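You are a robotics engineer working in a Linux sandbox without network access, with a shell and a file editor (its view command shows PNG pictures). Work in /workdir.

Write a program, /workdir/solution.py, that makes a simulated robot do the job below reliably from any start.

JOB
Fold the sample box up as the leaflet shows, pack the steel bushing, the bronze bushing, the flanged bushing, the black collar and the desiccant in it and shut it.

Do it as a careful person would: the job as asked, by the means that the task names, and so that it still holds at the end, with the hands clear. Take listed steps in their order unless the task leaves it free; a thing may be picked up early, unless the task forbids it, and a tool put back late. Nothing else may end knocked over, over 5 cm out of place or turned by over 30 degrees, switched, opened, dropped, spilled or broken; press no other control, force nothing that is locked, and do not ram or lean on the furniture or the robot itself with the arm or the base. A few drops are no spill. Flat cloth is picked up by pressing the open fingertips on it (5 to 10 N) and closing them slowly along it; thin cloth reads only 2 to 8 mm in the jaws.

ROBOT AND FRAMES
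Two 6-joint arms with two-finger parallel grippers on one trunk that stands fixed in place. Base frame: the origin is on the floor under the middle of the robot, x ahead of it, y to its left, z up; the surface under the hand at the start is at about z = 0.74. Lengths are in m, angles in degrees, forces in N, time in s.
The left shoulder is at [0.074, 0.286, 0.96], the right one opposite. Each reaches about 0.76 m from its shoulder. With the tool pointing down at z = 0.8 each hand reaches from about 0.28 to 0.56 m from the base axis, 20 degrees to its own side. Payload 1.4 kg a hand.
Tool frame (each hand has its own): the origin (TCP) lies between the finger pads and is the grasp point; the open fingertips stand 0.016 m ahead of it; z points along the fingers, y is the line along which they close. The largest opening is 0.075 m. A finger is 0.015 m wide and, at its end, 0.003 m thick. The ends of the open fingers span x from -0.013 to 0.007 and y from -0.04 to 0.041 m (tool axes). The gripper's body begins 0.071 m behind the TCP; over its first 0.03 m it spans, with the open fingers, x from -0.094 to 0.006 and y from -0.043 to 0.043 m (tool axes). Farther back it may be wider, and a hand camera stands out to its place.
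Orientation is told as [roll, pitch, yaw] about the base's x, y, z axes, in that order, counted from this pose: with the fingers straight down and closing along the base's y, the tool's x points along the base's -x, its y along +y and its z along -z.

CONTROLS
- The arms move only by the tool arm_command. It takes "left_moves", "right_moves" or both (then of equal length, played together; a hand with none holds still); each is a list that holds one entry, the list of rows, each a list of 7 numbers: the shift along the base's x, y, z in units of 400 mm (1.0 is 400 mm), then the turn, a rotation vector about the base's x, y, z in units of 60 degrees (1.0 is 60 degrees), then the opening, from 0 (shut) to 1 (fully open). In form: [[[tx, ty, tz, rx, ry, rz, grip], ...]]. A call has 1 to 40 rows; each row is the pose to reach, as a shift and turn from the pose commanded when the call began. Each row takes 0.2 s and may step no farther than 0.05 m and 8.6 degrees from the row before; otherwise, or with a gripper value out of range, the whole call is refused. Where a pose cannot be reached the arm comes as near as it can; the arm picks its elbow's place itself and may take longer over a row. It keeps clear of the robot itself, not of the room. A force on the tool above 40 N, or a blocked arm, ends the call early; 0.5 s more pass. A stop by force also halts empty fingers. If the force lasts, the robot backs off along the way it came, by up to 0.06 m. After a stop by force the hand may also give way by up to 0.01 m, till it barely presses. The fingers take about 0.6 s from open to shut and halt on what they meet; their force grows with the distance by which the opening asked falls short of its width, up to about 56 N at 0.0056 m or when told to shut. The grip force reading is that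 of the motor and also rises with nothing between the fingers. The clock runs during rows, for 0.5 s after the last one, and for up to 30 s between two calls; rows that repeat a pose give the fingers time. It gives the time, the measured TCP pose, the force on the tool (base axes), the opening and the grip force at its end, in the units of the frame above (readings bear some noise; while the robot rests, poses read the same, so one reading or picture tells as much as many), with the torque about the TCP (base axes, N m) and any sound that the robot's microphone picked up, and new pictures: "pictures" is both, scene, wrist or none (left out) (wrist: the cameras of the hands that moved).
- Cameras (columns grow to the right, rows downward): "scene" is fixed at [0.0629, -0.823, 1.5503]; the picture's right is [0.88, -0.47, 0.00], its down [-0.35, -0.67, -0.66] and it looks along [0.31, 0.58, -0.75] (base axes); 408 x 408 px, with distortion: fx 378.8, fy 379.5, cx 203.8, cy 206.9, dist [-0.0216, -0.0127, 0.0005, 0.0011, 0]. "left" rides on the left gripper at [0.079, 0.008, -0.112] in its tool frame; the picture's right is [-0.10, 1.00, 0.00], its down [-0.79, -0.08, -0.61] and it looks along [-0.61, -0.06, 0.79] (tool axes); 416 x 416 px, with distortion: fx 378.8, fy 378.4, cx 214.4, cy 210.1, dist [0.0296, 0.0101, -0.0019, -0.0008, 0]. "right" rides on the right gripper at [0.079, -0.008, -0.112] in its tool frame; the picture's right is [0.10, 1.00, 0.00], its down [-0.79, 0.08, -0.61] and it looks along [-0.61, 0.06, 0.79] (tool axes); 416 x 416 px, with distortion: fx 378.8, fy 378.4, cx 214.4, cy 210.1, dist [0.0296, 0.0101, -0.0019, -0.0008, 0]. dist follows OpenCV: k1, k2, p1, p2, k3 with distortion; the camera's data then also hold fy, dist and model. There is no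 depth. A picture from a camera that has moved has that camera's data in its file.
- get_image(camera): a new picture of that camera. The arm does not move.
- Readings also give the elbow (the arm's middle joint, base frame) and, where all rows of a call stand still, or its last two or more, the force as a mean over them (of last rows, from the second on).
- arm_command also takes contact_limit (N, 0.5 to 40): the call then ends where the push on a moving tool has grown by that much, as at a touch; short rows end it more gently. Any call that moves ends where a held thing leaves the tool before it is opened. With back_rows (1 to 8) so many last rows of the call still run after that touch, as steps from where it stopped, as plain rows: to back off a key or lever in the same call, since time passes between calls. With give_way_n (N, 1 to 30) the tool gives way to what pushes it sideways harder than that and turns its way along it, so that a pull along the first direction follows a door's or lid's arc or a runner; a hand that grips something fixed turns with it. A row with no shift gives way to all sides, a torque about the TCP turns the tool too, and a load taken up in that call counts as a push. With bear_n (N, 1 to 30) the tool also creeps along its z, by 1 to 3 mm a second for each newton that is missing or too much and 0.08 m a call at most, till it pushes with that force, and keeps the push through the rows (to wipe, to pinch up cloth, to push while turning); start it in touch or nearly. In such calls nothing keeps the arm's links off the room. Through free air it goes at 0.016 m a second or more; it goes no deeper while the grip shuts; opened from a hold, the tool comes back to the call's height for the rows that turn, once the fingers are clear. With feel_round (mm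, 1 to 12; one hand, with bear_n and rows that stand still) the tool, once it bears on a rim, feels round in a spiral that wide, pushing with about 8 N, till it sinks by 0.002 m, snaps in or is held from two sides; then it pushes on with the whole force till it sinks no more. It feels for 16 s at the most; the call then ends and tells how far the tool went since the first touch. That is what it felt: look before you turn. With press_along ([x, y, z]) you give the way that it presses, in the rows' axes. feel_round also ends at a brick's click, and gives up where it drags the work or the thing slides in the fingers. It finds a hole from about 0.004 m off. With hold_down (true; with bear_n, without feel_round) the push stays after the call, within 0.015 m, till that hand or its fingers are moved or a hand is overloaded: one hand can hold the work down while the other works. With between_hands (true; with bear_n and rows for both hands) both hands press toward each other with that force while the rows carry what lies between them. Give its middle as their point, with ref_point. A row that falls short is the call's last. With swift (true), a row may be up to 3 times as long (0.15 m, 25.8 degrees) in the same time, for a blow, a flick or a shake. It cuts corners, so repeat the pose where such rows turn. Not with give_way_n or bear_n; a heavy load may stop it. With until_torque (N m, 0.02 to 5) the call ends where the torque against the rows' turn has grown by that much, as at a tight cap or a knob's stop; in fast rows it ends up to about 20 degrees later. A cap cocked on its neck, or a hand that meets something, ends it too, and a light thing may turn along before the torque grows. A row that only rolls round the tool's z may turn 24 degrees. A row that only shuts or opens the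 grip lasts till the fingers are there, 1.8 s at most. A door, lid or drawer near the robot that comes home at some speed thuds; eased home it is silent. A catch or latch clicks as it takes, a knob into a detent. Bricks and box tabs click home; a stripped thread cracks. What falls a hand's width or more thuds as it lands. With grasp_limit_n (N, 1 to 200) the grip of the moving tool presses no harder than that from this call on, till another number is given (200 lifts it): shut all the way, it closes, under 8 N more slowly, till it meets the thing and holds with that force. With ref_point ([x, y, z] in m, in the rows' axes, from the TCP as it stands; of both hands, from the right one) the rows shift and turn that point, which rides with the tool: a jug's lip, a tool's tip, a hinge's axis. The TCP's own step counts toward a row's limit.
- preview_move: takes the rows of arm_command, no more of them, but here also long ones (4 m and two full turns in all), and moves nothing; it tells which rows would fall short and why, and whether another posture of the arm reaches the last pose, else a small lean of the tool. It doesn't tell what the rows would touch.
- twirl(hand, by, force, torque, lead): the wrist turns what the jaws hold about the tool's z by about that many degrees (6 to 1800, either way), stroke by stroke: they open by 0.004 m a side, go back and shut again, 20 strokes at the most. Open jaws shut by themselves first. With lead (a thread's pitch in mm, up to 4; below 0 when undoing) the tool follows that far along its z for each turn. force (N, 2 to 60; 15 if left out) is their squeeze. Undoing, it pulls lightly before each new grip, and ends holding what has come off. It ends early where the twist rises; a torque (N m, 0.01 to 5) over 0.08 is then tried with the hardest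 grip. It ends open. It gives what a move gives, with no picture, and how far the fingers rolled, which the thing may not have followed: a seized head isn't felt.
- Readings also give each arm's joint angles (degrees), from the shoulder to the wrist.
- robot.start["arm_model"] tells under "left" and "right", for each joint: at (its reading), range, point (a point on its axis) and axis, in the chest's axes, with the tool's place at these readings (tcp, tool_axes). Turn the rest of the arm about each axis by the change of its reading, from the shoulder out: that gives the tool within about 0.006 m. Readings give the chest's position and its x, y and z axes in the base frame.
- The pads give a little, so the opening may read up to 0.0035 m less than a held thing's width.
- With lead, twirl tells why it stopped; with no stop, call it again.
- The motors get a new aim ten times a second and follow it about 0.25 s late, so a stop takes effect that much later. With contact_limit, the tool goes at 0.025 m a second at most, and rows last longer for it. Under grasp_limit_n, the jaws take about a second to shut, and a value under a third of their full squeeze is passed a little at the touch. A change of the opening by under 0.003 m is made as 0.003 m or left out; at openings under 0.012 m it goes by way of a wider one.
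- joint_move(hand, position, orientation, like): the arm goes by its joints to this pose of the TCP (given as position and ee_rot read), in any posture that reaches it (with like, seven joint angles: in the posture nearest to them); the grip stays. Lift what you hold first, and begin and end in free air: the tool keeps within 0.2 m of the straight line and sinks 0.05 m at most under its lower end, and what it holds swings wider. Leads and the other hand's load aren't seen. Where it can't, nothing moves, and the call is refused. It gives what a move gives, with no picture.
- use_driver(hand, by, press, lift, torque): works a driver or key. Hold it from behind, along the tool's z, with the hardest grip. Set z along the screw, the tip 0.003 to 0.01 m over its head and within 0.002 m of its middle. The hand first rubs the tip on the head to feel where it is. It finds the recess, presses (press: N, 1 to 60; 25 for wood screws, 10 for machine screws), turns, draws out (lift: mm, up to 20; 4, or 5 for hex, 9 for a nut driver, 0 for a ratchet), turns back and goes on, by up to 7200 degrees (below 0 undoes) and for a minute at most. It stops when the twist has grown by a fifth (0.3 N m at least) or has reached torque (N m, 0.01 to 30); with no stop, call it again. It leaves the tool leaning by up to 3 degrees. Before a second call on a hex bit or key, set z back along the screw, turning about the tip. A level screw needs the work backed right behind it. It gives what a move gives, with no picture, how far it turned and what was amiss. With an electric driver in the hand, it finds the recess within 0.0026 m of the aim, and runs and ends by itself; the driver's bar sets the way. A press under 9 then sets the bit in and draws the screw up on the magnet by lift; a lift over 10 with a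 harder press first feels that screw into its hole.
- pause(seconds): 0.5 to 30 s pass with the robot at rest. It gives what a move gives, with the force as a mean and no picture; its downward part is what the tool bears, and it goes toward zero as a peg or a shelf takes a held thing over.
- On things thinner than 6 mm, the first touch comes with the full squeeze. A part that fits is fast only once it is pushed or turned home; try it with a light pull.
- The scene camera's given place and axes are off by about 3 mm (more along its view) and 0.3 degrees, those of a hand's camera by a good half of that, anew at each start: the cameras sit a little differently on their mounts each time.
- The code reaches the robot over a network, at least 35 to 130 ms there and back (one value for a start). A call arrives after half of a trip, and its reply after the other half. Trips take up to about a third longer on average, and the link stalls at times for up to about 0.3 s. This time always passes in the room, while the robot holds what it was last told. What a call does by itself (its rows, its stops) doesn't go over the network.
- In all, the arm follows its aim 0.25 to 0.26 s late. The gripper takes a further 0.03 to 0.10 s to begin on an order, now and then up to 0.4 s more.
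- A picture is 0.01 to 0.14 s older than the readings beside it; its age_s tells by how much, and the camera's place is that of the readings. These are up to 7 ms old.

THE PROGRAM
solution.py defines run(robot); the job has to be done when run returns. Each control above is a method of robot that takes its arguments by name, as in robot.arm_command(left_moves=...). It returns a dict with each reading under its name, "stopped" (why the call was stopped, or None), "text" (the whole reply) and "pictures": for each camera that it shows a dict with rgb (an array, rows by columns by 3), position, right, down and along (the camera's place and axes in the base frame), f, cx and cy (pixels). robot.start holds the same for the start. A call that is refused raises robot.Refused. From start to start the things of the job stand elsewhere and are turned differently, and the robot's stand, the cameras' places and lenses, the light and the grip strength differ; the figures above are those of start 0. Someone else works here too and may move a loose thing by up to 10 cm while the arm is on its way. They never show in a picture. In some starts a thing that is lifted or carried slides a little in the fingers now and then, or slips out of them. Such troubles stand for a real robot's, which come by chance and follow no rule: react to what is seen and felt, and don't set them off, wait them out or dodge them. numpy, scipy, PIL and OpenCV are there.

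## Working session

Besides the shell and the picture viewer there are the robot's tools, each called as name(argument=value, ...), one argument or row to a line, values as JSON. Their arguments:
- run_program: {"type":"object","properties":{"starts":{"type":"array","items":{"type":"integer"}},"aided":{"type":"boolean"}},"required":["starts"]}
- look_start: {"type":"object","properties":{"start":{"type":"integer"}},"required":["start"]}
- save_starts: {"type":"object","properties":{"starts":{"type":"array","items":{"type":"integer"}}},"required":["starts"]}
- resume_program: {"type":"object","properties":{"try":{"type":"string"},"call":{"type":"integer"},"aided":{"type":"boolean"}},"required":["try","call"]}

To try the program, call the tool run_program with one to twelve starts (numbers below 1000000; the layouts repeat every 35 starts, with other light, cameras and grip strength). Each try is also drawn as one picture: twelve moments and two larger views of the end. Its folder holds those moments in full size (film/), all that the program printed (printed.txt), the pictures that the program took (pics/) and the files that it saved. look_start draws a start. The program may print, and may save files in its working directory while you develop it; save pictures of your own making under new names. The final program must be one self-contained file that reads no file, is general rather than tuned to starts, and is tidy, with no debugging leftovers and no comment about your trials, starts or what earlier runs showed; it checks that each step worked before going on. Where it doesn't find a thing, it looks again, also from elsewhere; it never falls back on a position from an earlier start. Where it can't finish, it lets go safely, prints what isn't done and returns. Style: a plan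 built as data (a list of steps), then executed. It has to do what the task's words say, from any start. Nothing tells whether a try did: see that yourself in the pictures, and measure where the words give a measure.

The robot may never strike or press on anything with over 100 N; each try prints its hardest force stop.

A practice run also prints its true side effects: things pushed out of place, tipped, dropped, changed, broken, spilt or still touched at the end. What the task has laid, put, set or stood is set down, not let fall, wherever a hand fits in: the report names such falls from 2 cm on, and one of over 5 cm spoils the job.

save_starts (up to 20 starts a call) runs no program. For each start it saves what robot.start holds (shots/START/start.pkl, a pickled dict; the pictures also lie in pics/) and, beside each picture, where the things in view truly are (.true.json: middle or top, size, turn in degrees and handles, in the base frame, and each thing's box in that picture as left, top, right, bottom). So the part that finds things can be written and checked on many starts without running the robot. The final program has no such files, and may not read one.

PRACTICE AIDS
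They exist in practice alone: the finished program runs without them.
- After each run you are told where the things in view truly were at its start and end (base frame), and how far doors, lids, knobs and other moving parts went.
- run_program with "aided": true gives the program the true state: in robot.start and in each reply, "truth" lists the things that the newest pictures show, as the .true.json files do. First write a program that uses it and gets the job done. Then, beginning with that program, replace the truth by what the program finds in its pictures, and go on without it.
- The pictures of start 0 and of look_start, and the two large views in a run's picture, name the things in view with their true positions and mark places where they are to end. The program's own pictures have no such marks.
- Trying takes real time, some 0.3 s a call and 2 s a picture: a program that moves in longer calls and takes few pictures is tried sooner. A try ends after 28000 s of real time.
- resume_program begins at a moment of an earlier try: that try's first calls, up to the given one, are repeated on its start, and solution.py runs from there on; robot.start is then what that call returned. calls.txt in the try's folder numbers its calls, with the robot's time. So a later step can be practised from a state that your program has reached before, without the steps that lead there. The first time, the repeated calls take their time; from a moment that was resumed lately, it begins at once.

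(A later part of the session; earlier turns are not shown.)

```bash
cd /workdir && ls && wc -l p*.py && cat p5_fold.py
```

```text
an1.py
an2.py
an3.py
an4.py
an5.py
camutil.py
dev.py
dry.py
e.py
e1.py
e2.py
e_lid.py
e_lock.py
e_pack.py
ed.py
exp1.py
exp2.py
exp3.py
exp4.py
kin.py
lg.sh
lib0.py
mk.sh
mont.py
motion.py
old
p0_head.py
p1_arm.py
p2_box.py
p3_see.py
p4_job.py
p5_fold.py
p6_shut.py
p7_pack.py
pics
pre.py
rep.py
runs
shots
solution.py
start0
sv.py
t1.py
t10.py
t11.py
t12.py
t13.py
t14.py
t15.py
t16.py
t17.py
t18.py
t19.py
t2.py
t20.py
t21.py
t22.py
t23.py
t24.py
t25.py
t26.py
t27.py
t28.py
t29.py
t3.py
t30.py
t31.py
t32.py
t33.py
t34.py
t35.py
t36.py
t37.py
t38.py
t39.py
t4.py
t40.py
t41.py
t42.py
t43.py
t44.py
t5.py
t6.py
t7.py
t8.py
t9.py
tr.sh
truthutil.py
ts.sh
v
vis0.py
x1.py
x_top.py
   53 p0_head.py
  287 p1_arm.py
   80 p2_box.py
  409 p3_see.py
  206 p4_job.py
  312 p5_fold.py
  224 p6_shut.py
  191 p7_pack.py
   84 pre.py
 1846 total


# ---------------------------------------------------------------- finding and placing the blank

FLAT_Y, WALLED_Y = -0.29, -0.23                        # the box's place for the right hand alone, and for both hands
FAR_X = 0.39                                           # as far out as lets the right hand round the box's far side
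LOCK_X = 0.41                                          # as far in as keeps the left hand off the trunk at the front wall


def find_blank(job):
    job.park(job.left)
    job.park(job.right)
    job.search(job.right, 180)


def calibrate(job, name):
    """Learns from pictures of the blank how far the hand truly is from where it is read."""
    hand = job.alone(job.hands[name])
    views = job.telling_views(hand, 8, (0.22, 0.31))
    job.sight.find_fingertips(views)
    job.expect(1, 0.3)
    if not job.digest(views):
        job.search(hand)
        raise Trouble(f'the {name} camera does not find the blank')


def find_table_edge(job):
    """The table ends at the first line toward the robot along which most of the pictures change colour."""
    hand, xs = job.alone(job.right), np.arange(0.36, 0.22, -0.002)
    poses = [next(job.viewpoints(hand, np.array([0.3, y, TABLE]), 0.32), None) for y in (-0.4, -0.2, 0)]
    views = [job.view_from(hand, w) for w in poses if w] + [job.view('scene')]
    for view in views:
        job.sight.place(view)
    steps = np.array([view.steps_along(xs) for view in views])
    votes = cv2.dilate(np.uint8(steps > 0.1), np.ones((1, 7), np.uint8)).sum(0)
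    edge = votes > np.isfinite(steps).sum(0) / 2
    job.table_edge = xs[np.argmax(edge)] - 0.01 if edge.any() else xs[-1]


def drag(job, goal, press=12):
    """Slides the flat blank to the goal under the open fingertips. It follows only half their turn, and only while it slides."""
    hand, box = job.right, job.box
    on = lambda spot: dict(p=box.at(*spot, CARD), R=box.R @ DOWN, grip=OPEN)
    spot = hand.choose([(-20, -50), (-40, -70), (-45, -120), (-45, -180)], lambda s: [above(on(s), 60), on(s)])[0]
    job.arrive(hand, lambda: above(on(spot), 30))
    spin = np.clip(-box.yaw, -24, 24)
    shift = goal + turn(Z, box.yaw + 0.8 * spin) @ [*spot, CARD] * MM - on(spot)['p']
    loop, share = 0.025 * (abs(spin) > 10 + 100 * np.linalg.norm(shift)), np.linspace(0, 1, 18)
    path = [on(spot)['p'] + 1.06 * shift * f + loop * (turn(Z, 360 * f) @ Y - Y) for f in share]
    way = [dict(p=p, R=turn(Z, box.yaw + 2.2 * spin * f) @ DOWN, push=press * (0.43 * unit(p - last) - Z))
           for last, p, f in zip(path, path[1:], share[1:])]
    hand.move(above(on(spot), 6), settle=1)
    hand.bear(on(spot), press)
    hand.persist(dict(way[0], rows=2), *way[1:], dict(rows=2), step=0.014)
    hand.move(dict(push=NONE, rows=2), above(way[-1], 90, push=NONE))
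    job.expect(8 + 100 * np.linalg.norm(shift), 1.5 + 0.25 * abs(spin))
    box.origin, box.yaw = goal, box.yaw + 0.8 * spin
    job.digest([job.view('scene')])


def slide(job, goal, name='far side'):
    """Pinches a raised side, which stands it upright, and slides the box by it to the goal, if there is one."""
    hand, box, wall = job.right, job.box, Crease(job, name)
    grasp = lambda z: wall.free(26 * cos(wall.start), z, 0, grip=36)
    moved = lambda w: dict(p=w['p'], R=w['R']) if goal is None else dict(p=goal + box.local(w['p']) * MM, R=box.R.T @ w['R'])
    wall.choose(lambda: [grasp(70), grasp(26), moved(grasp(27)), moved(grasp(70))])
    job.arrive(hand, lambda: grasp(64))
    hand.move(grasp(26))
    hand.pinch(25, 1, 7, name)
    if goal is not None:
        hand.move(moved(grasp(27)), step=0.015, twist=3, settle=1)
    hand.jaws(30)
    hand.move(moved(grasp(80)))
    if goal is not None:
        box.origin, box.yaw = goal, 0.
    front = box.angle['front']
    job.expect(4, 2, {name: (max(83, wall.start), 80, 90), **({'front': (front, front - 20, front + 4)} if 5 < front < 70 else {})})


def place_box(job, side, y):
    """Brings the box square to where a hand can work on that side of it with the table under its fingers."""
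    far, front = FAR_X + job.right.arm.shift[0], min(LOCK_X + job.left.arm.shift[0], job.table_edge + 0.21)
    x = {'far': far, 'near': np.clip(job.table_edge + 0.127, far, 0.445), 'front': front}[side]
    walled = job.box.angle['far side'] > 70
    for _ in range(6):
        if abs(job.box.origin[0] - x) < 0.013 and abs(job.box.origin[1] - y) < 0.016 and abs(job.box.yaw) < (5 if walled else 15):
            return
        job.alone(job.right)
        (slide if walled else drag)(job, np.array([x, y, TABLE]))
        job.look(job.right)
    raise Trouble('the box does not slide into place')


# ---------------------------------------------------------------- folding panels up from the table

# name: a point of the hinge, the length from there (mm), the side it is worked from,
# the angle at which it must come to rest, and how far it is first bent over for that
CREASES = {
    'far side': ((96.5, 0), 47.3, 'far', 82, 147),
    'near side': ((-96.5, 0), 47.3, 'near', 82, 158),
    'inner': ((-22, 132), 49.5, 'far', 70, 132),
    'front': ((-12, 81.6), 55.3, 'far', 28, 80),
    'far wing': ((91.9, -219), 38.1, 'far', 84, 143),
    'near wing': ((-91.9, -219), 38.1, 'near', 86, 148),
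    'flap': ((-20, -281.5), 38.5, 'near', 74, 131),
}


class Crease:
    """The right hand across a hinge. x runs outward from the hinge and z up, in mm; roll leans the hand inward."""

    def __init__(self, job, name):
        self.job, self.hand, self.box, self.name = job, job.right, job.box, name
        self.hinge, self.length = CREASES[name][:2]
        self.out = np.array([*PANELS[name][2], 0.])
        self.start = max(0., self.box.angle[name] + (self.box.angle['top'] if name == 'inner' else 0))
        self.camera, self.pitch, self.bent = 1, 0, 0

    def free(self, x, z, roll, **more):
        """The middle between the fingertips at x, z."""
        down, side = self.out * sin(roll) - Z * cos(roll), np.cross(self.out, Z) * self.camera
        R = self.box.R @ np.array([side, np.cross(down, side), down]).T @ turn(Y, self.pitch)
        p = self.box.at([*self.hinge, z + 5.5 * abs(sin(self.pitch))] + self.out * x)
        return {'p': p, 'R': R, 'push': NONE, **more}

    def planted(self, inset, roll, width, press=0, **more):
        """The inner fingertip presses on the card, inset from the hinge."""
        x, z = -inset + width / 2 * cos(roll), CARD + width / 2 * sin(roll)
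        return self.free(x, z, roll, **{'push': -press * Z, 'at': self.camera * width / 2, **more})

    def choose(self, poses):
        """Settles which way round the hand stands and how it leans along the hinge; gives how many poses are in reach."""
        def stood(stance):
            self.pitch, self.camera = stance
            return poses()
        ways = (1,) if self.name in ('flap', 'far wing') else (1, -1)      # there its body must keep off the panel raised before
        (self.pitch, self.camera), n = self.hand.choose([(p, c) for p in (0, 8, -8, 16, -16) for c in ways], stood)
        return n

    def expect(self, angle, high):
        """The inner wall shares its angle with the wall's top, which takes the first part of it."""
        top = min(0.8 * angle, 24) if self.name == 'inner' else 0
        self.job.expect(7, 1.5, {self.name: (angle - top, 0, high), **({'top': (top, 0, 80 if angle > 45 else 36)} if top else {})})

    def prise(self, inset=7, squeeze=14, span=44, press=24):
        """One fingertip holds the card down by the hinge; the other squeezes the panel's edge and levers it up."""
        hand, L, start, level = self.hand, self.length, self.start, -3
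        touch = (L * cos(start) + inset) * cos(level) + (L * sin(start) - CARD) * sin(level)
        wide = lambda up: above(self.planted(inset, level, touch + 7, grip=touch + 7), up)

        def lifted(angle):
            edge, up = np.array([inset + L * cos(angle), L * sin(angle) - CARD]), L * sin(start)
            width, push = np.sqrt(edge @ edge - up ** 2), -press * (Z + 0.15 * self.box.R @ self.out)
            return self.planted(inset, angle_of(*edge) - angle_of(width, up), width, push=push, rows=4)

        angles, slipped = start + np.arange(14, span + 1, 6), L - (4.2 if squeeze > 10 else 10)
        n = self.choose(lambda: [wide(60), wide(0)] + [lifted(a) for a in angles]) - 2
        self.job.arrive(hand, lambda: wide(18))
        hand.move(wide(10), settle=1)
        self.expect(0.4 * span, 36)
        hand.bear(wide(3), press, self.camera * touch / 4)
        hand.persist(dict(p=self.planted(inset, level, touch)['p'], grip=slipped - 0.8, rows=3), dict(rows=2), grasp_limit_n=squeeze)
        for angle in angles[:max(n, 2)]:
            hand.persist(lifted(angle), dict(rows=12))
            if hand.arm.width < slipped:
                break
        else:
            hand.wait(10)
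        hand.persist(self.planted(inset, 8, OPEN, press, grip=OPEN, ramp=True, rows=6), dict(push=NONE, rows=2),
                     above(self.planted(inset, 0, OPEN), 60))

    def straddle(self, inset=10, press=20):
        """Like prise for the front wall, which the outer finger takes by the foot of the standing inner wall."""
        hand, box, L, start = self.hand, self.box, self.length, self.start
        level = -3 if start < 5 else -1.5

        def lifted(angle):
            corner, up = np.array([inset + L * cos(angle), L * sin(angle)]), L * sin(start)
            width = np.sqrt(corner @ corner - up ** 2)
            push = -press * (Z + 0.15 * box.R @ self.out)
            return self.planted(inset, angle_of(*corner) - angle_of(width, up) + level, width, push=push, rows=3)

        def over(up):
            edge = box.local(box.on('inner', 0, 185, 0)[0])[1] - self.hinge[1]
            return above(self.planted(min(inset, 68 - edge) if up > 20 else inset, 0, OPEN, grip=OPEN), up)

        angles = np.arange(start, 26 if start < 5 else 80, 4)
        angles = angles[:self.choose(lambda: [over(85)] + [lifted(a) for a in angles]) - 1]
        self.job.arrive(hand, lambda: over(80), height=90)
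        hand.move(over(30), above(self.planted(inset, level, OPEN), 10), settle=1)
        self.job.expect(8, 2, {'front': (0.6 * (angles[-1] - 10), 0, 50), 'inner': (box.angle['inner'], 60, 85)})
        hand.bear(above(self.planted(inset, level, OPEN), 3), press, self.camera * OPEN / 4)
        hand.persist(dict(p=lifted(start)['p'], grip=0, rows=3), dict(rows=4), grasp_limit_n=8)
        hand.persist(*[lifted(a) for a in angles])
        hand.wait(10)
        rest = max(start, 0.64 * (angles[-1] - 10)) + 3
        hand.persist(*[lifted(a) for a in np.linspace(angles[-1], rest, 4)])
        hand.persist(dict(push=NONE, rows=2), above(hand.here(), 3, grip=OPEN, rows=4), above(self.planted(inset, 0, OPEN), 95))

    def bend(self, over):
        """The jaws close over the raised edge while the hand rises, which stands the panel up; leaning on sets the crease."""
        hand, L, start = self.hand, self.length, self.start
        bite = min(L * (0.4 if start > 55 else 0.45), L * sin(start))
        radius, deep = L - bite - 2, bite > 12
        gap = lambda a: min(L, (bite + CARD * cos(a)) * cos(a) / sin(a) + CARD * sin(a))
        rise = lambda a: self.free(L * cos(a) - gap(a) / 2, L * sin(a) - bite + 1.5, 0 if a > 30 else -2,
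                                   push=-np.interp(a, [35, 50], [7, 3]) * (start < 55) * Z, at=0)
        astride = lambda up: above(rise(start), up, push=NONE, grip=min(OPEN, gap(start) + 24))
        lean = lambda a: self.free(-radius * sin(a), radius * cos(a), a, push=-(9 if self.name == 'inner' else 3) * Z, at=0)
        rolls = np.arange(over - 90, 0, -3)[::-1] if deep else []
        self.choose(lambda: [astride(60), astride(0), rise(90)] + [lean(a) for a in rolls if a < 46 or start > 40])
        self.job.arrive(hand, lambda: astride(bite + 12))
        hand.move(dict(astride(0), rows=3), settle=1)
        self.expect(*((max(start, 0.64 * (over - 14)), 92) if deep else (26, 55)))
        hand.persist(dict(rise(start), rows=4), dict(grip=0, rows=8, ramp=True), grasp_limit_n=40)
        for angle in np.linspace(start, 90 if deep else 50, 5)[1:]:
            if hand.arm.width > 4.5:
                hand.persist(dict(rise(angle), rows=3))
        if deep:
            radius = np.clip(self.box.local(hand.arm.pose()[0])[2] - 2, 8, radius + 4)
            rolls = rolls[:max(1, hand.arm.reach([lean(a) for a in rolls if a < 28 or radius > 11.5]))]
            hand.persist(dict(lean(0), rows=3), *[lean(a) for a in rolls])
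        self.bent = 90 + rolls[-1] if deep and hand.arm.width < 4.5 else 0
        hand.wait(15)
        hand.persist(*[lean(a) for a in rolls[::-2]], lean(-5) if deep else {})
        hand.persist(dict(grip=50, push=NONE, rows=3), self.free(10, 75, 0))

    def sweep(self, over, press=24):
        """One fingertip stands on the card well inside the hinge; the other sweeps the panel far over."""
        hand, inset = self.hand, min(1.25 * self.length, 66 - self.length * cos(self.start))
        stood = lambda width, press: self.planted(inset, np.interp(width - inset, [-6, 17], [roll, 6]), width, press, grip=width)
        for roll in (30, 26, 22, 18):
            widths = np.arange(inset * sin(over) / sin(over - roll), OPEN - 3, 4)[::-1]
            if self.choose(lambda: [above(stood(OPEN, 0), 60), stood(OPEN, 0), stood(inset - 6, 0), stood(widths[-1], 0)]) == 4:
                break
        self.job.arrive(hand, lambda: above(stood(OPEN, 0), 56))
        hand.move(above(stood(OPEN, 0), 10), settle=1)
        self.expect(85, 95)
        hand.bear(above(stood(OPEN, 0), 3), press, self.camera * OPEN / 2)
        hand.persist(*[dict(stood(width, press), rows=3) for width in widths], dict(rows=4), grasp_limit_n=14)
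        self.bent = over if hand.arm.width < widths[-1] + 5 else 0
        hand.wait(15)
        hand.persist(*[dict(stood(width, press), rows=2) for width in widths[-2::-1]], stood(OPEN, press), dict(push=NONE, rows=2),
                     above(stood(OPEN, 0), 60))


def fold_up(job, name, y):
    """Raises a panel stage by stage, and bends it over farther and farther till it stays up."""
    side, goal, over, firm = *CREASES[name][2:], name in ('inner', 'front')
    for _ in range(12):
        if firm and Crease(job, name).start > goal:
            return
        place_box(job, side, y)
        crease = Crease(job, name)
        job.alone(job.right)
        if name == 'front':
            crease.straddle()
        elif name == 'inner' and crease.start < 20:
            crease.prise(15, *((11, 32) if crease.start < 3 else (8, 70)))
        elif crease.length * sin(crease.start) < 4.6:
            crease.prise()
        elif side == 'near' and name != 'flap' and crease.start > 64:
            crease.sweep(over)
        else:
            crease.bend(over)
        job.look(job.right)
        firm = firm or crease.bent > min(over - 4, 140)
        goal -= 0.5 * (crease.start > 64 or crease.bent > 140)
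        if crease.bent > over - 4:
            over = min(over + np.clip(3 + (goal - Crease(job, name).start) / 0.64, 0, 8), 165)
    raise Trouble(f'the {name} does not stay up')


def fold_wing(job, name):
    """The wings' rub on the sides is what holds the lid shut, so a wing that stays up too far is eased back."""
    fold_up(job, name, WALLED_Y)
    if job.box.angle[name] > 89:
        Crease(job, name).bend(91)
        job.look(job.right)


def fold_ear(job, side, end):
    """Pinches an ear and turns it in, while bearing on the base's other corner so that the blank cannot spin."""
    hand, box, name = job.alone(job.right), job.box, f'{side} {end} ear'
    sx, sy = (-1 if side == 'near' else 1), (1 if end == 'front' else -1)

    def pose(angle, press=0, lean=88):
        p, R = box.on(name, sx * 122, sy * (113 + 5 * sx), **{name.replace(' ', '_'): angle, f'{side}_side': lean})
        camera = unit(R[:, 1] * [1, 1, 0]) * sx * sy
        moment = np.cross(box.at(sx * 96.5, -sy * 81.6, 0) - p, -press * Z)
        return dict(p=p, R=np.array([camera, np.cross(-Z, camera), -Z]).T, push=-press * Z, at=0, moment=moment)

    for _ in range(4):
        if box.angle[name] > 77:
            return
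        place_box(job, side, FLAT_Y)
        start, lean = box.angle[name], box.angle[f'{side} side']
        job.arrive(hand, lambda: above(pose(start, 0, lean), 35, grip=40))
        hand.move(pose(start, 0, lean), settle=1)
        hand.pinch(56, 1, 7, name)
        low, yaw = (hand.arm.pose()[0] - hand.here()['p'])[2] / MM, box.yaw
        way = [above(pose(angle, 6), min(low, 2)) for angle in np.arange(start, 143, 5)]
        way = way[:max(1, hand.arm.reach(way))]
        job.expect(5, 2.5, {name: (82, 0, 88), f'{side} side': (83, 78, 88)})
        hand.move(dict(way[0], rows=4), *way)
        hand.wait(10)
        hand.move(*way[:-12:-1])
        hand.persist(dict(push=NONE, moment=NONE, rows=3), dict(grip=24, rows=4), above(hand.here(), 55))
        job.look(hand)
        if abs(box.yaw - yaw) > 5:
            job.sight.settle(name, min(box.angle[name], max(start, 83 - 0.8 * abs(box.yaw - yaw))), 4)
    raise Trouble(f'the {name} does not stay in')
```

```bash
cd /workdir && cat p0_head.py p1_arm.py
```

```text
"""Folds the sample box from its flat blank, packs the five parts and shuts the lid."""
import contextlib
import copy
import functools
import re
from collections import namedtuple

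import cv2
import numpy as np
from scipy.optimize import linear_sum_assignment
from scipy.spatial.transform import Rotation as Rot

X, Y, Z = np.eye(3)
MM = 0.001
TABLE = 0.74
DOWN = np.diag([-1., 1, -1])
TIP = np.array([0, 0, 0.016])
OPEN = 75.
NONE = np.zeros(3)


class Trouble(Exception):
    """A step cannot go on."""


class Stopped(Trouble):
    """The robot ended a move early, on the way to the way point with this number."""

    def __init__(self, why, way_point):
        super().__init__(why)
        self.way_point = way_point


def cos(deg): return np.cos(np.radians(deg))
def sin(deg): return np.sin(np.radians(deg))
def unit(v): return np.asarray(v, float) / np.linalg.norm(v)
def angle_of(x, y): return np.degrees(np.arctan2(y, x))
def rotvec(R): return Rot.from_matrix(R).as_rotvec()
def from_rpy(rpy): return Rot.from_euler('xyz', rpy, degrees=True).as_matrix() @ DOWN
def to_rpy(R): return Rot.from_matrix(R @ DOWN).as_euler('xyz', degrees=True)


def about(a, rad):
    """Rotation about the unit axis a."""
    K = np.array([[0, -a[2], a[1]], [a[2], 0, -a[0]], [-a[1], a[0], 0]])
    return np.eye(3) + np.sin(rad) * K + (1 - np.cos(rad)) * K @ K


def turn(axis, deg): return about(unit(axis), np.radians(deg))
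def facing(heading, tilt): return turn(Z, heading) @ turn(Y, -tilt) @ DOWN
def above(w, mm, **more): return dict(w, p=w['p'] + mm * MM * Z, **more)
def drawn_back(w, mm, **more): return dict(w, p=w['p'] - mm * MM * w['R'][:, 2], **more)


# ---------------------------------------------------------------- arms

LAG = np.radians([0.3, 1.25, 0.7, 0.9, 0.7, 0.7])      # friction keeps a joint this far behind its aim
PLAY = np.radians([0.15, 0.04, 0.04, 0.07, 0.1, 0.06])  # backlash between motor and link
HOME = np.radians([0, 32, 70, 78, 90, 0])              # in this posture the TCP is about where it is read, whatever the offsets
STIFF = np.array([80, 80, 80, 10, 10, 10.])            # N m per radian
STRAIGHT = np.radians(17)                              # the elbow's reading with the arm stretched out
MAX_LEAD = 0.09                                        # m; an aim much farther ahead counts as a blocked arm
HULL = MM * np.array([(x, y, z) for x in (-94, 6) for y in (-43, 43) for z in (-87, -117)]
                     + [(x, y, z) for x, z in ((62, -138), (98, -113), (112, -133), (75, -160)) for y in (-25, 25)])


class Arm:
    """Kinematics of one arm. Poses are those of the point between the fingertips."""
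    JOINTS = [0, 1, 3, 4, 5, 6]

    def __init__(self, start, hand):
        model, chest = start['arm_model'][hand], np.array(start['chest position'])
        pick = lambda key: np.array(model[key])[self.JOINTS]
        self.hand = hand
        self.zero, self.range = np.radians(pick('at')), np.radians(pick('range'))
        self.range[2, 0] = STRAIGHT
        self.points = pick('point') + chest
        self.axes = np.array([unit(a) for a in pick('axis')])
        self.tcp = np.array(model['tcp']) + chest
        self.tool = Rot.from_matrix(np.array(model['tool_axes']).T).as_matrix()
        self.home, _, points, axes = self.chain(HOME)
        self.levers = np.cross(axes, self.home - points)
        self.calibrate(np.zeros(6), NONE)
        self.q, self.side = self.zero.copy(), np.zeros(6)
        self.read(start)
        self.grip = self.width
        self.forget(self.q)

    def calibrate(self, offset, stray):
        self.offset, self.shift = offset.copy(), stray + self.home - self.chain(HOME + offset)[0]

    def forget(self, aim):
        self.aim, self.goal, self.push, self.push_at, self.moment = aim.copy(), None, np.zeros(3), 0., np.zeros(3)

    def chain(self, q):
        """TCP, tool axes, and each joint's point and axis."""
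        R, t, points, axes = np.eye(3), np.zeros(3), [], []
        for p, a, d in zip(self.points, self.axes, q - self.zero):
            points.append(R @ p + t)
            axes.append(R @ a)
            Q = about(a, d)
            t, R = t + R @ (p - Q @ p), R @ Q
        return R @ self.tcp + t, R @ self.tool, np.array(points), np.array(axes)

    def solve(self, tcp, R, q):
        """Joint angles near q for a TCP pose, and what is left of the error."""
        for _ in range(40):
            p, Q, points, axes = self.chain(q)
            e = np.r_[tcp - p, 0.2 * rotvec(R @ Q.T)]
            if np.linalg.norm(e) < 1e-5:
                break
            J = np.vstack([np.cross(axes, p - points).T, 0.2 * axes.T])
            d = np.linalg.solve(J.T @ J + 1e-5 * np.eye(6), J.T @ e)
            q = np.clip(q + d * min(1, 0.4 / np.abs(d).max()), *self.range.T)
        return q, np.linalg.norm(e)

    def spine(self, q):
        """Points along the arm's links and its hand."""
        tcp, _, points, _ = self.chain(q)
        knots = [*points[[0, 2, 3, 5]], tcp]
        return np.vstack([np.linspace(a, b, 8) for a, b in zip(knots, knots[1:])])

    def true_chain(self, q):
        tcp, R, points, axes = self.chain(q)
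        return tcp + self.shift, R, points + self.shift, axes

    def true_solve(self, p, R, q):
        return self.solve(p - R @ TIP - self.shift, R, q)

    def read(self, reply):
        get = lambda key: reply[f'{self.hand}_{key}']
        self.readings = np.array(get('joint angles'))
        q = self.solve(np.array(get('position')), from_rpy(get('ee_rot')), np.radians(self.readings[self.JOINTS]))[0]
        self.side = np.clip(self.side + (q - self.q) / np.radians(0.3), -1, 1)
        self.q, self.width, self.force = q, get('grip_width') / MM, np.array(get('contact_force'))

    def bias(self, q):
        """True minus read joint angles: the offsets and the wrist's sag under its own weight."""
        p, R, P, A = self.chain(q)
        moment = np.cross(6.9 * (p + R @ [-0.04, 0, -0.10] - P[3]) + 3.9 * (P[5] - P[3]) + 2.2 * (P[4] - P[3]), -Z)
        return self.offset + np.radians(0.6) * (A[3] @ moment) * np.eye(6)[3]

    def true_q(self):
        return self.q + self.bias(self.q) - PLAY * self.side

    def pose(self):
        p, R = self.true_chain(self.true_q())[:2]
        return p + R @ TIP, R

    def bearing(self, p):
        return angle_of(*(p[:2] - self.points[0][:2]))

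    def seed(self, p):
        """An elbow-up posture facing p."""
        return np.radians([self.bearing(p) * self.axes[0][2], 50, 70, 60, 90, 0])

    def posture(self, w):
        return self.true_solve(w['p'], w['R'], self.seed(w['p']))[0]

    def reach(self, poses):
        """How many of the poses the arm can pass through, clear of its limits, its mount and the table."""
        q = self.seed(poses[0]['p'])
        for n, w in enumerate(poses):
            q, miss = self.true_solve(w['p'], w['R'], q)
            read = q - self.offset
            margin = np.minimum(read - self.range[:, 0], self.range[:, 1] - read).min()
            wrist = np.linalg.norm((self.chain(q)[2][3] - self.points[0])[:2])
            low = (w['p'] + HULL @ w['R'].T)[:, 2].min()
            if miss > MM or margin < np.radians(4) or wrist < 0.215 or low < TABLE + 0.008:
                return n
        return len(poses)

    def plan(self, way, step, twist):
        """Joint aims for way points. The aims lead by the friction lag and by the give that yields the push asked for."""
        p, R = self.goal or self.pose()
        grip, push, at, moment = self.grip, self.push, self.push_at, self.moment
        q = self.true_solve(p, R, self.true_q())[0]
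        read, side, rows = q - self.bias(q), self.side.copy(), []
        for number, w in enumerate(way):
            p1, R1, grip1 = np.array(w.get('p', p), float), w.get('R', R), w.get('grip', grip)
            push1, at1, moment1 = np.array(w.get('push', push), float), w.get('at', at), np.array(w.get('moment', moment), float)
            d = rotvec(R1 @ R.T)
            n = int(np.ceil(max(w.get('rows', 1), np.linalg.norm(p1 - p) / step, np.degrees(np.linalg.norm(d)) / twist)))
            for f in np.arange(1, n + 1) / n:
                pk, Rk = p + (p1 - p) * f, Rot.from_rotvec(d * f).as_matrix() @ R
                q, miss = self.true_solve(pk, Rk, q)
                if miss > 2 * MM and not w.get('rough'):
                    raise Trouble(f'the {self.hand} arm does not reach {pk.round(3)}')
                last, read = read, q - self.bias(q)
                side = np.clip(side + (read - last) / np.radians(0.1), -1, 1)
                points, axes = self.true_chain(q)[2:]
                torque = np.cross(axes, pk + Rk[:, 1] * (at + (at1 - at) * f) * MM - points) @ (push + (push1 - push) * f)
                give = (torque + axes @ (moment + (moment1 - moment) * f)) / STIFF
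                give /= max(1, np.linalg.norm(give @ np.cross(axes, pk - Rk @ TIP - points)) / MAX_LEAD)
                rows.append((read + (LAG + PLAY) * side + give, grip + (grip1 - grip) * f if w.get('ramp') else grip1, number))
            p, R, grip, push, at, moment = p1, R1, grip1, push1, at1, moment1
        self.goal, self.push, self.push_at, self.moment, self.wanted = (p, R), push, at, moment, read
        return rows

    def trim(self):
        """An aim that takes out what is left between the wanted and the read joint angles."""
        e, lead = self.wanted + PLAY * self.side - self.q, self.aim - self.q
        nudge = np.where(lead * e > 0, self.aim + e, self.q + e + LAG * np.sign(e))
        return [(np.where(np.abs(e) > np.radians(0.12), nudge, self.q + 0.5 * lead), self.grip, 0)] * 2


class Hand:
    """Moves one arm of the robot through way points: dicts of p, R, grip (mm), push (N), at (mm along the jaws), rows."""

    def __init__(self, job, name):
        self.job, self.robot, self.name = job, job.robot, name
        self.arm, self.adrift = Arm(job.robot.start, name), True

    def send(self, rows, **options):
        arm, fine, q0 = self.arm, [], self.arm.aim
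        for q, grip, number in rows:
            q = np.clip(q, arm.range[:, 0] + 0.01, arm.range[:, 1] - 0.01)
            (p0, R0), (p1, R1) = arm.chain(q0)[:2], arm.chain(q)[:2]
            n = int(max(np.linalg.norm(p1 - p0) / 0.045, np.degrees(np.linalg.norm(rotvec(R1 @ R0.T))) / 8)) + 1
            fine += [(q0 + (q - q0) * k / n, grip, number) for k in range(1, n + 1)]
            q0 = q
        for i in range(0, len(fine), 40):
            p0, R0 = arm.chain(arm.aim)[:2]
            moves = []
            for q, grip, _ in fine[i:i + 40]:
                p, R = arm.chain(q)[:2]
                moves.append([*((p - p0) / 0.4).tolist(), *(np.degrees(rotvec(R @ R0.T)) / 60).tolist(),
                              float(np.clip(grip / OPEN, 0, 1))])
            arm.aim, arm.grip = q, grip
            reply = self.job.take(self.robot.arm_command(**{self.name + '_moves': [moves]}, **options))
            cut = reply['stopped'] or next((reply[k] for k in reply if 'reach' in k), None)
            if cut:
                arm.forget(arm.q)
                self.adrift = True
                if reply['stopped']:
                    for other in self.job.hands.values():
                        other.resume()
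                row = re.search(r'row (\d+)', str(cut))
                last = min(i + int(row[1]) if row else i + 1, len(fine)) - 1
                if 'would meet' in str(cut):
                    self.send(fine[max(0, last - 4):max(0, last - 1)][::-1])
                raise Stopped(cut, fine[last][2])

    def resume(self):
        """A stop makes both hands let off; one that was bearing on something takes that up again."""
        arm = self.arm
        arm.aim, self.adrift = arm.q.copy(), True
        if arm.push.any():
            self.move(dict(rows=3))

    def move(self, *way, settle=0, step=0.03, twist=6, **options):
        rows = self.arm.plan(way, step, twist)
        self.send(rows + rows[-1:] * (3 if settle else 0), **options)
        for _ in range(settle):
            self.send(self.arm.trim())

    def persist(self, *way, **options):
        """A move at the card that goes on where the card slides off the fingers, and after a single jolt."""
        arm, full, jolts = self.arm, [], 0
        state = dict(self.here(), grip=arm.grip, push=arm.push, at=arm.push_at, moment=arm.moment)
        for w in way:
            state.update({key: w[key] for key in state if key in w})
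            full.append({**w, **state})
        for _ in range(5):
            try:
                return self.move(*full, **options)
            except Stopped as stop:
                jolts += 'held thing' not in str(stop)
                if jolts > 1:
                    raise
                full = full[stop.way_point:]

    def bear(self, w, force, at=0):
        """Touches down gently at the way point, then presses down with that force."""
        self.persist(dict(w, rows=3), dict(push=-4 * Z, at=at, rows=4), dict(push=-force * Z, rows=3))

    def anchor(self):
        """Makes the commanded pose known again, by a small absolute move."""
        arm = self.arm
        p, R = arm.chain(arm.q)[:2]
        p = p + 5 * MM * Z
        with contextlib.suppress(self.robot.Refused):
            self.job.take(self.robot.joint_move(hand=self.name, position=p.tolist(), orientation=to_rpy(R).tolist(),
                                                like=arm.readings.tolist()))
            arm.forget(arm.solve(p, R, arm.q)[0])
            self.adrift = False

    def here(self):
        return dict(zip('pR', self.arm.goal or self.arm.pose()))

    def travel(self, w, height=60, settle=0):
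        """Goes to a way point by the joints, at least so high (mm) and as much higher as it takes to pass over everything."""
        arm, start, grip = self.arm, self.here(), w.get('grip', self.arm.grip)
        q0, q1, path = arm.true_q(), arm.posture(w), []
        for f in np.linspace(0, 1, int(np.abs(q1 - q0).max() / 0.08) + 2)[1:-1]:
            p, R = arm.true_chain(q0 + (q1 - q0) * f)[:2]
            path.append(dict(p=p + R @ TIP, R=R, grip=grip, rough=True))
        path = [dict(start, push=NONE, moment=NONE, rough=True), *path, dict(p=w['p'], R=w['R'], grip=grip, rough=True)]
        for level in TABLE + np.arange(height, 280, 15) * MM:
            way = [above(v, max(0, level - v['p'][2]) / MM) for v in path]
            if all(self.job.room(v, max(grip, arm.width)) > 11 for v in way[1:-1]):
                break
        if self.adrift:
            self.move(way[0])
            self.anchor()
        self.move(*way, w, step=0.04, twist=7.5, settle=settle)

    def choose(self, options, poses):
        """The first of the options with which the most of its poses are in reach, and how many these are."""
        best = -1, None
        for option in options:
            way = poses(option)
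            n = self.arm.reach(way)
            if n > best[0]:
                best = n, option
            if n == len(way):
                break
        return best[::-1]

    def jaws(self, width, force=None):
        """Opens or shuts the fingers where the hand stands, till they rest."""
        options = dict(grasp_limit_n=force) if force else {}
        for _ in range(4):
            before = self.arm.width
            try:
                self.send([(self.arm.aim, width, 0)], **options)
            except Stopped as stop:
                if 'short by' not in str(stop):
                    raise
            if abs(self.arm.width - before) < 1.5 or abs(self.arm.width - width) < 3.5:
                break

    def pinch(self, force, low, high, what):
        self.jaws(0, force)
        if not low < self.arm.width < high:
            raise Trouble(f'the {self.name} hand has missed the {what}')

    def wait(self, seconds):
        self.job.take(self.robot.pause(seconds=seconds))
```

```bash
cd /workdir && cat lg.sh; cat dev.py; sh lg.sh 100_start29 200 | sed -n '/step 16/,$p' | head -70
```

```text
# sh lg.sh folderprefix : log without routine single views
for d in /workdir/runs/$1; do echo == $d | sed 's/.*runs.//'; grep -v "see#[0-9]* [rls]1 mis0.0[0-9]  d" $d/log.txt | cut -c1-${2:-130}; done


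# ================================================================ DEV ONLY
import pickle, time, traceback, os
np.set_printoptions(precision=1,suppress=True,linewidth=200)
TN={'right side':'near side','left side':'far side','right front ear':'near front ear','left front ear':'far front ear','right back ear':'near back ear','left back ear':'far back ear','front wall':'front','wall top':'top','inner wall':'inner','back wall':'back','lid':'lid','right lid wing':'near wing','left lid wing':'far wing','lid flap':'flap'}
SHORT={'near side':'ns','far side':'fs','near front ear':'nfe','far front ear':'ffe','near back ear':'nbe','far back ear':'fbe','front':'fr','top':'top','inner':'in','back':'bk','lid':'lid','near wing':'nw','far wing':'fw','flap':'fl'}
TRUE=Box(); TRUE.tilt=0; TRUE.parts={}; TRUE.seen=[]; TRUE.time=0; LOG=[]; SEEN=[]; T0=time.process_time()
def log(*a):
    with open('log.txt','a') as f: print('%4d'%TRUE.time,*a,file=f)
def truth_into(box,things):
    d={x['name']:x for x in things or []}; box.seen=[]
    box.parts.update({n:(np.array(d[n]['centre']),d[n].get('tilt')) for n in PARTS if n in d})
    for k,v in TN.items():
        if 'sample box '+k in d: box.angle[v]=d['sample box '+k]['now']; box.seen.append(v)
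    if 'sample box' not in d: return
    box.tilt=d['sample box']['tilt']; A=[[0,0]];B=[d['sample box']['centre'][:2]]
    for k,v in {'back wall':[0,-.0816],'front wall':[0,.0816],'right side':[-.0965,0],'left side':[.0965,0]}.items():
        if 'sample box '+k in d: A.append(v);B.append(d['sample box '+k]['pivot'][:2])
    A=np.array(A)@[1,1j];B=np.array(B)@[1,1j]
    r=np.sum((B-B.mean())*np.conj(A-A.mean())) if len(A)>2 else np.exp(1j*np.radians(d['sample box']['yaw']-180))
    r/=abs(r); t=B.mean()-r*A.mean(); box.origin=np.array([t.real,t.imag,TABLE]); box.yaw=np.degrees(np.angle(r))
def state(box,names=None):
    return '|%.0f %.0f %.1f %d| '%(*box.origin[:2]*1000,box.yaw,getattr(box,'tilt',0))+' '.join('%s=%.0f'%(SHORT[k],box.angle[k]) for k in (names or HINGES) if names or abs(box.angle[k])>1.5)
class Spy:
    def __init__(s,robot): s.r,s.start,s.Refused,s.n=robot,robot.start,robot.Refused,0
    def __getattr__(s,name):
        def call(**k):
            s.n+=1; r=getattr(s.r,name)(**k); TRUE.time=r.get('time_s',TRUE.time); truth_into(TRUE,r.get('truth'))
            if r.get('heard'): log('  heard',r['heard'])
            cut=r.get('stopped') or next((r[x] for x in r if 'reach' in x),None)
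            if cut: log('  cut',[f.name for f in traceback.extract_stack()[-6:-3]],str(cut)[:150])
            if name=='arm_command':
                h='left' if 'left_moves' in k else 'right'; job=s.job; b=TRUE if 'truth' in r else job.box
                with open('trace.txt','a') as f: print(s.n,'%.0f'%TRUE.time,h[0],'/'.join('%s:%d'%(x.name,x.lineno) for x in [y for y in traceback.extract_stack()[-7:-2] if y.name not in('move','persist','send','attempt','f','run','fold_up')][-2:]),job.box.local(np.array(r[h+'_position'])).round().astype(int),'w%.1f g%.0f'%(r[h+'_grip_width']*1000,r[h+'_grasp_force']),np.round(r[h+'_contact_force']).astype(int),state(b),file=f)
            return r
        return call
_digest,_spot,_attempt,_view,_choose=Job.digest,Job.spot_parts,attempt,Job.view,Hand.choose
def dev_view(job,name):
    pic=job.robot.get_image(camera=name)['pictures'][name]; v=View(name,pic,job.arms)
    v.record=(name,dict(pic,rgb=cv2.imencode('.png',pic['rgb'])[1]),{h:(a.q.copy(),a.side.copy(),a.width) for h,a in job.arms.items()}); return v
def dev_digest(job,views):
    x,cov,doubts=job.sight.get(),job.sight.cov.copy(),dict(job.doubts); got=[]; up=job.sight.update
    job.sight.update=lambda *a:got.append(up(*a)) or got[0]
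    ok=_digest(job,views); del job.sight.update; b=job.box
    SEEN.append(dict(t=TRUE.time,x=x,cov=cov,doubts=doubts,views=[v.record for v in views],after=job.sight.get(),true=(TRUE.origin,TRUE.yaw,dict(TRUE.angle),list(TRUE.seen))))
    names=[n for n in HINGES if n in doubts or (n in TRUE.seen and abs(b.angle[n]-TRUE.angle[n])>3)] if len(views)>1 else []
    log('  see#%d'%(len(SEEN)-1),views[0].name[0]+str(len(views)),'mis%.2f'%got[0],'' if ok else 'REJECT','d%d,%d,%.1f'%(*((b.origin-TRUE.origin)[:2]*1000).round(),b.yaw-TRUE.yaw) if TRUE.seen else state(b,['lid']),
        *(['at %d,%d,%d'%(*TRUE.origin[:2]*1000,TRUE.yaw)] if names else []),*['%s=%.0f~%.0f/%.0f%s'%(SHORT[n],b.angle[n],np.degrees(np.sqrt(job.sight.cov.diagonal()[48+HINGES.index(n)])),TRUE.angle[n],'' if n in TRUE.seen else '?') for n in names])
    return ok
def dev_spot(job,views,names,floor=TABLE):
    f=_spot(job,views,names,floor)
    SEEN.append(dict(t=TRUE.time,x=job.sight.get(),views=[v.record for v in views[-3:]],names=names,floor=floor,parts=dict(TRUE.parts)))
    log('  parts#%d'%(len(SEEN)-1),views[0].name[0]+str(len(views)),*['%s:%s'%(n[:5],'%d,%d'%tuple((f[n]-(TRUE.parts[n][0][:2] if n in TRUE.parts else 0))*1000) if n in f else '-') for n in names]); return f
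_sp=Job.sight_part
def dev_sp(job,hand,name,xy,floor=0):
    v=job.view(hand.name); job.view=lambda n:v; f=_sp(job,hand,name,xy,floor); del job.view
    SEEN.append(dict(t=TRUE.time,x=job.sight.get(),views=[v.record],names=[name],floor=TABLE+floor*MM,parts=dict(TRUE.parts)))
    log('  part#%d'%(len(SEEN)-1),hand.name[0],name[:5],'-' if f is None else '%d,%d moved %d'%(*(f-(TRUE.parts[name][0][:2] if name in TRUE.parts else 0))*1000,np.linalg.norm(f-xy)*1000)); return f
Job.sight_part=dev_sp
def dev_choose(hand,options,poses):
    o,n=_choose(hand,options,poses); m=len(poses(o))
    if n<m: log('  reach',o,n,m)
    return o,n
Job.view,Job.digest,Job.spot_parts,Hand.choose=dev_view,dev_digest,dev_spot,dev_choose
_take=Job.take; JOINT=[]
def dev_take(job,reply):
    r=_take(job,reply)
    JOINT.append((job.robot.n,[f.name for f in traceback.extract_stack()[-5:-1]],{h:dict(aim=a.aim.copy(),q=a.q.copy(),wanted=getattr(a,'wanted',a.q).copy(),side=a.side.copy(),push=a.push.copy(),tip=job.box.local(a.pose()[0]),goal=job.box.local(a.goal[0]) if a.goal else None,offset=a.offset.copy()) for h,a in job.arms.items()})); return r
Job.take=dev_take
def dump(job): return dict(adrift={h:a.adrift for h,a in job.hands.items()},arms={h:dict(a.__dict__) for h,a in job.arms.items()},box=dict(job.box.__dict__),errors=job.sight.errors,cov=job.sight.cov,true=dict(TRUE.__dict__),job={k:getattr(job,k) for k in('parts','doubts','heard','table_edge','packed')})
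def run(robot):
    first=0; robot=Spy(robot)
    if RESUME:
        folder,first=RESUME; robot.start=pickle.load(open(folder+'/start.pkl','rb')); S=pickle.load(open(f'{folder}/state{first}.pkl','rb'))
    pickle.dump(robot.start,open('start.pkl','wb')); truth_into(TRUE,robot.start.get('truth')); job=robot.job=Job(robot)
    if RESUME:
        for h,a in job.arms.items(): a.__dict__.update(S['arms'][h]); job.hands[h].adrift=S.get('adrift',{}).get(h,True)
        job.box.__dict__.update(S['box']); job.sight.errors,job.sight.cov=S['errors'],S['cov']; job.__dict__.update(S['job']); TRUE.__dict__.update(S['true']); robot.n=S['n']
    def logged(step):
        def f(job,*a):
            try: return step(job,*a)
            except (Trouble,robot.Refused) as e: log('  TROUBLE',str(e)[:200]); print('%d:'%number,str(e)[:90]); raise
        return f
    try:
        for number,(title,step,*arguments) in list(enumerate(PLAN))[first:LAST+1]:
            job.take(robot.pause(seconds=0.5)); pickle.dump(dict(dump(job),n=robot.n),open(f'state{number}.pkl','wb')); log(number,title,'call',robot.n,'edge %.3f'%job.table_edge if number==3 else '')
            g=globals(); wrapped=logged(step); keep=g[step.__name__]
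            if step.__name__ in('find_blank','calibrate'): g[step.__name__]=wrapped
            trouble=_attempt(job,wrapped,arguments,TRIES); g[step.__name__]=keep
            if trouble: print('FAILED',number,title); break
        else:
            job.take(robot.pause(seconds=0.5)); pickle.dump(dict(dump(job),n=robot.n),open(f'state{number+1}.pkl','wb')); log(number+1,'end call',robot.n)
    finally:
        pickle.dump(SEEN,open('seen.pkl','wb')); pickle.dump(JOINT,open('joint.pkl','wb')); print('t%d cpu%d'%(TRUE.time,time.process_time()-T0),state(TRUE if TRUE.seen else job.box))
```

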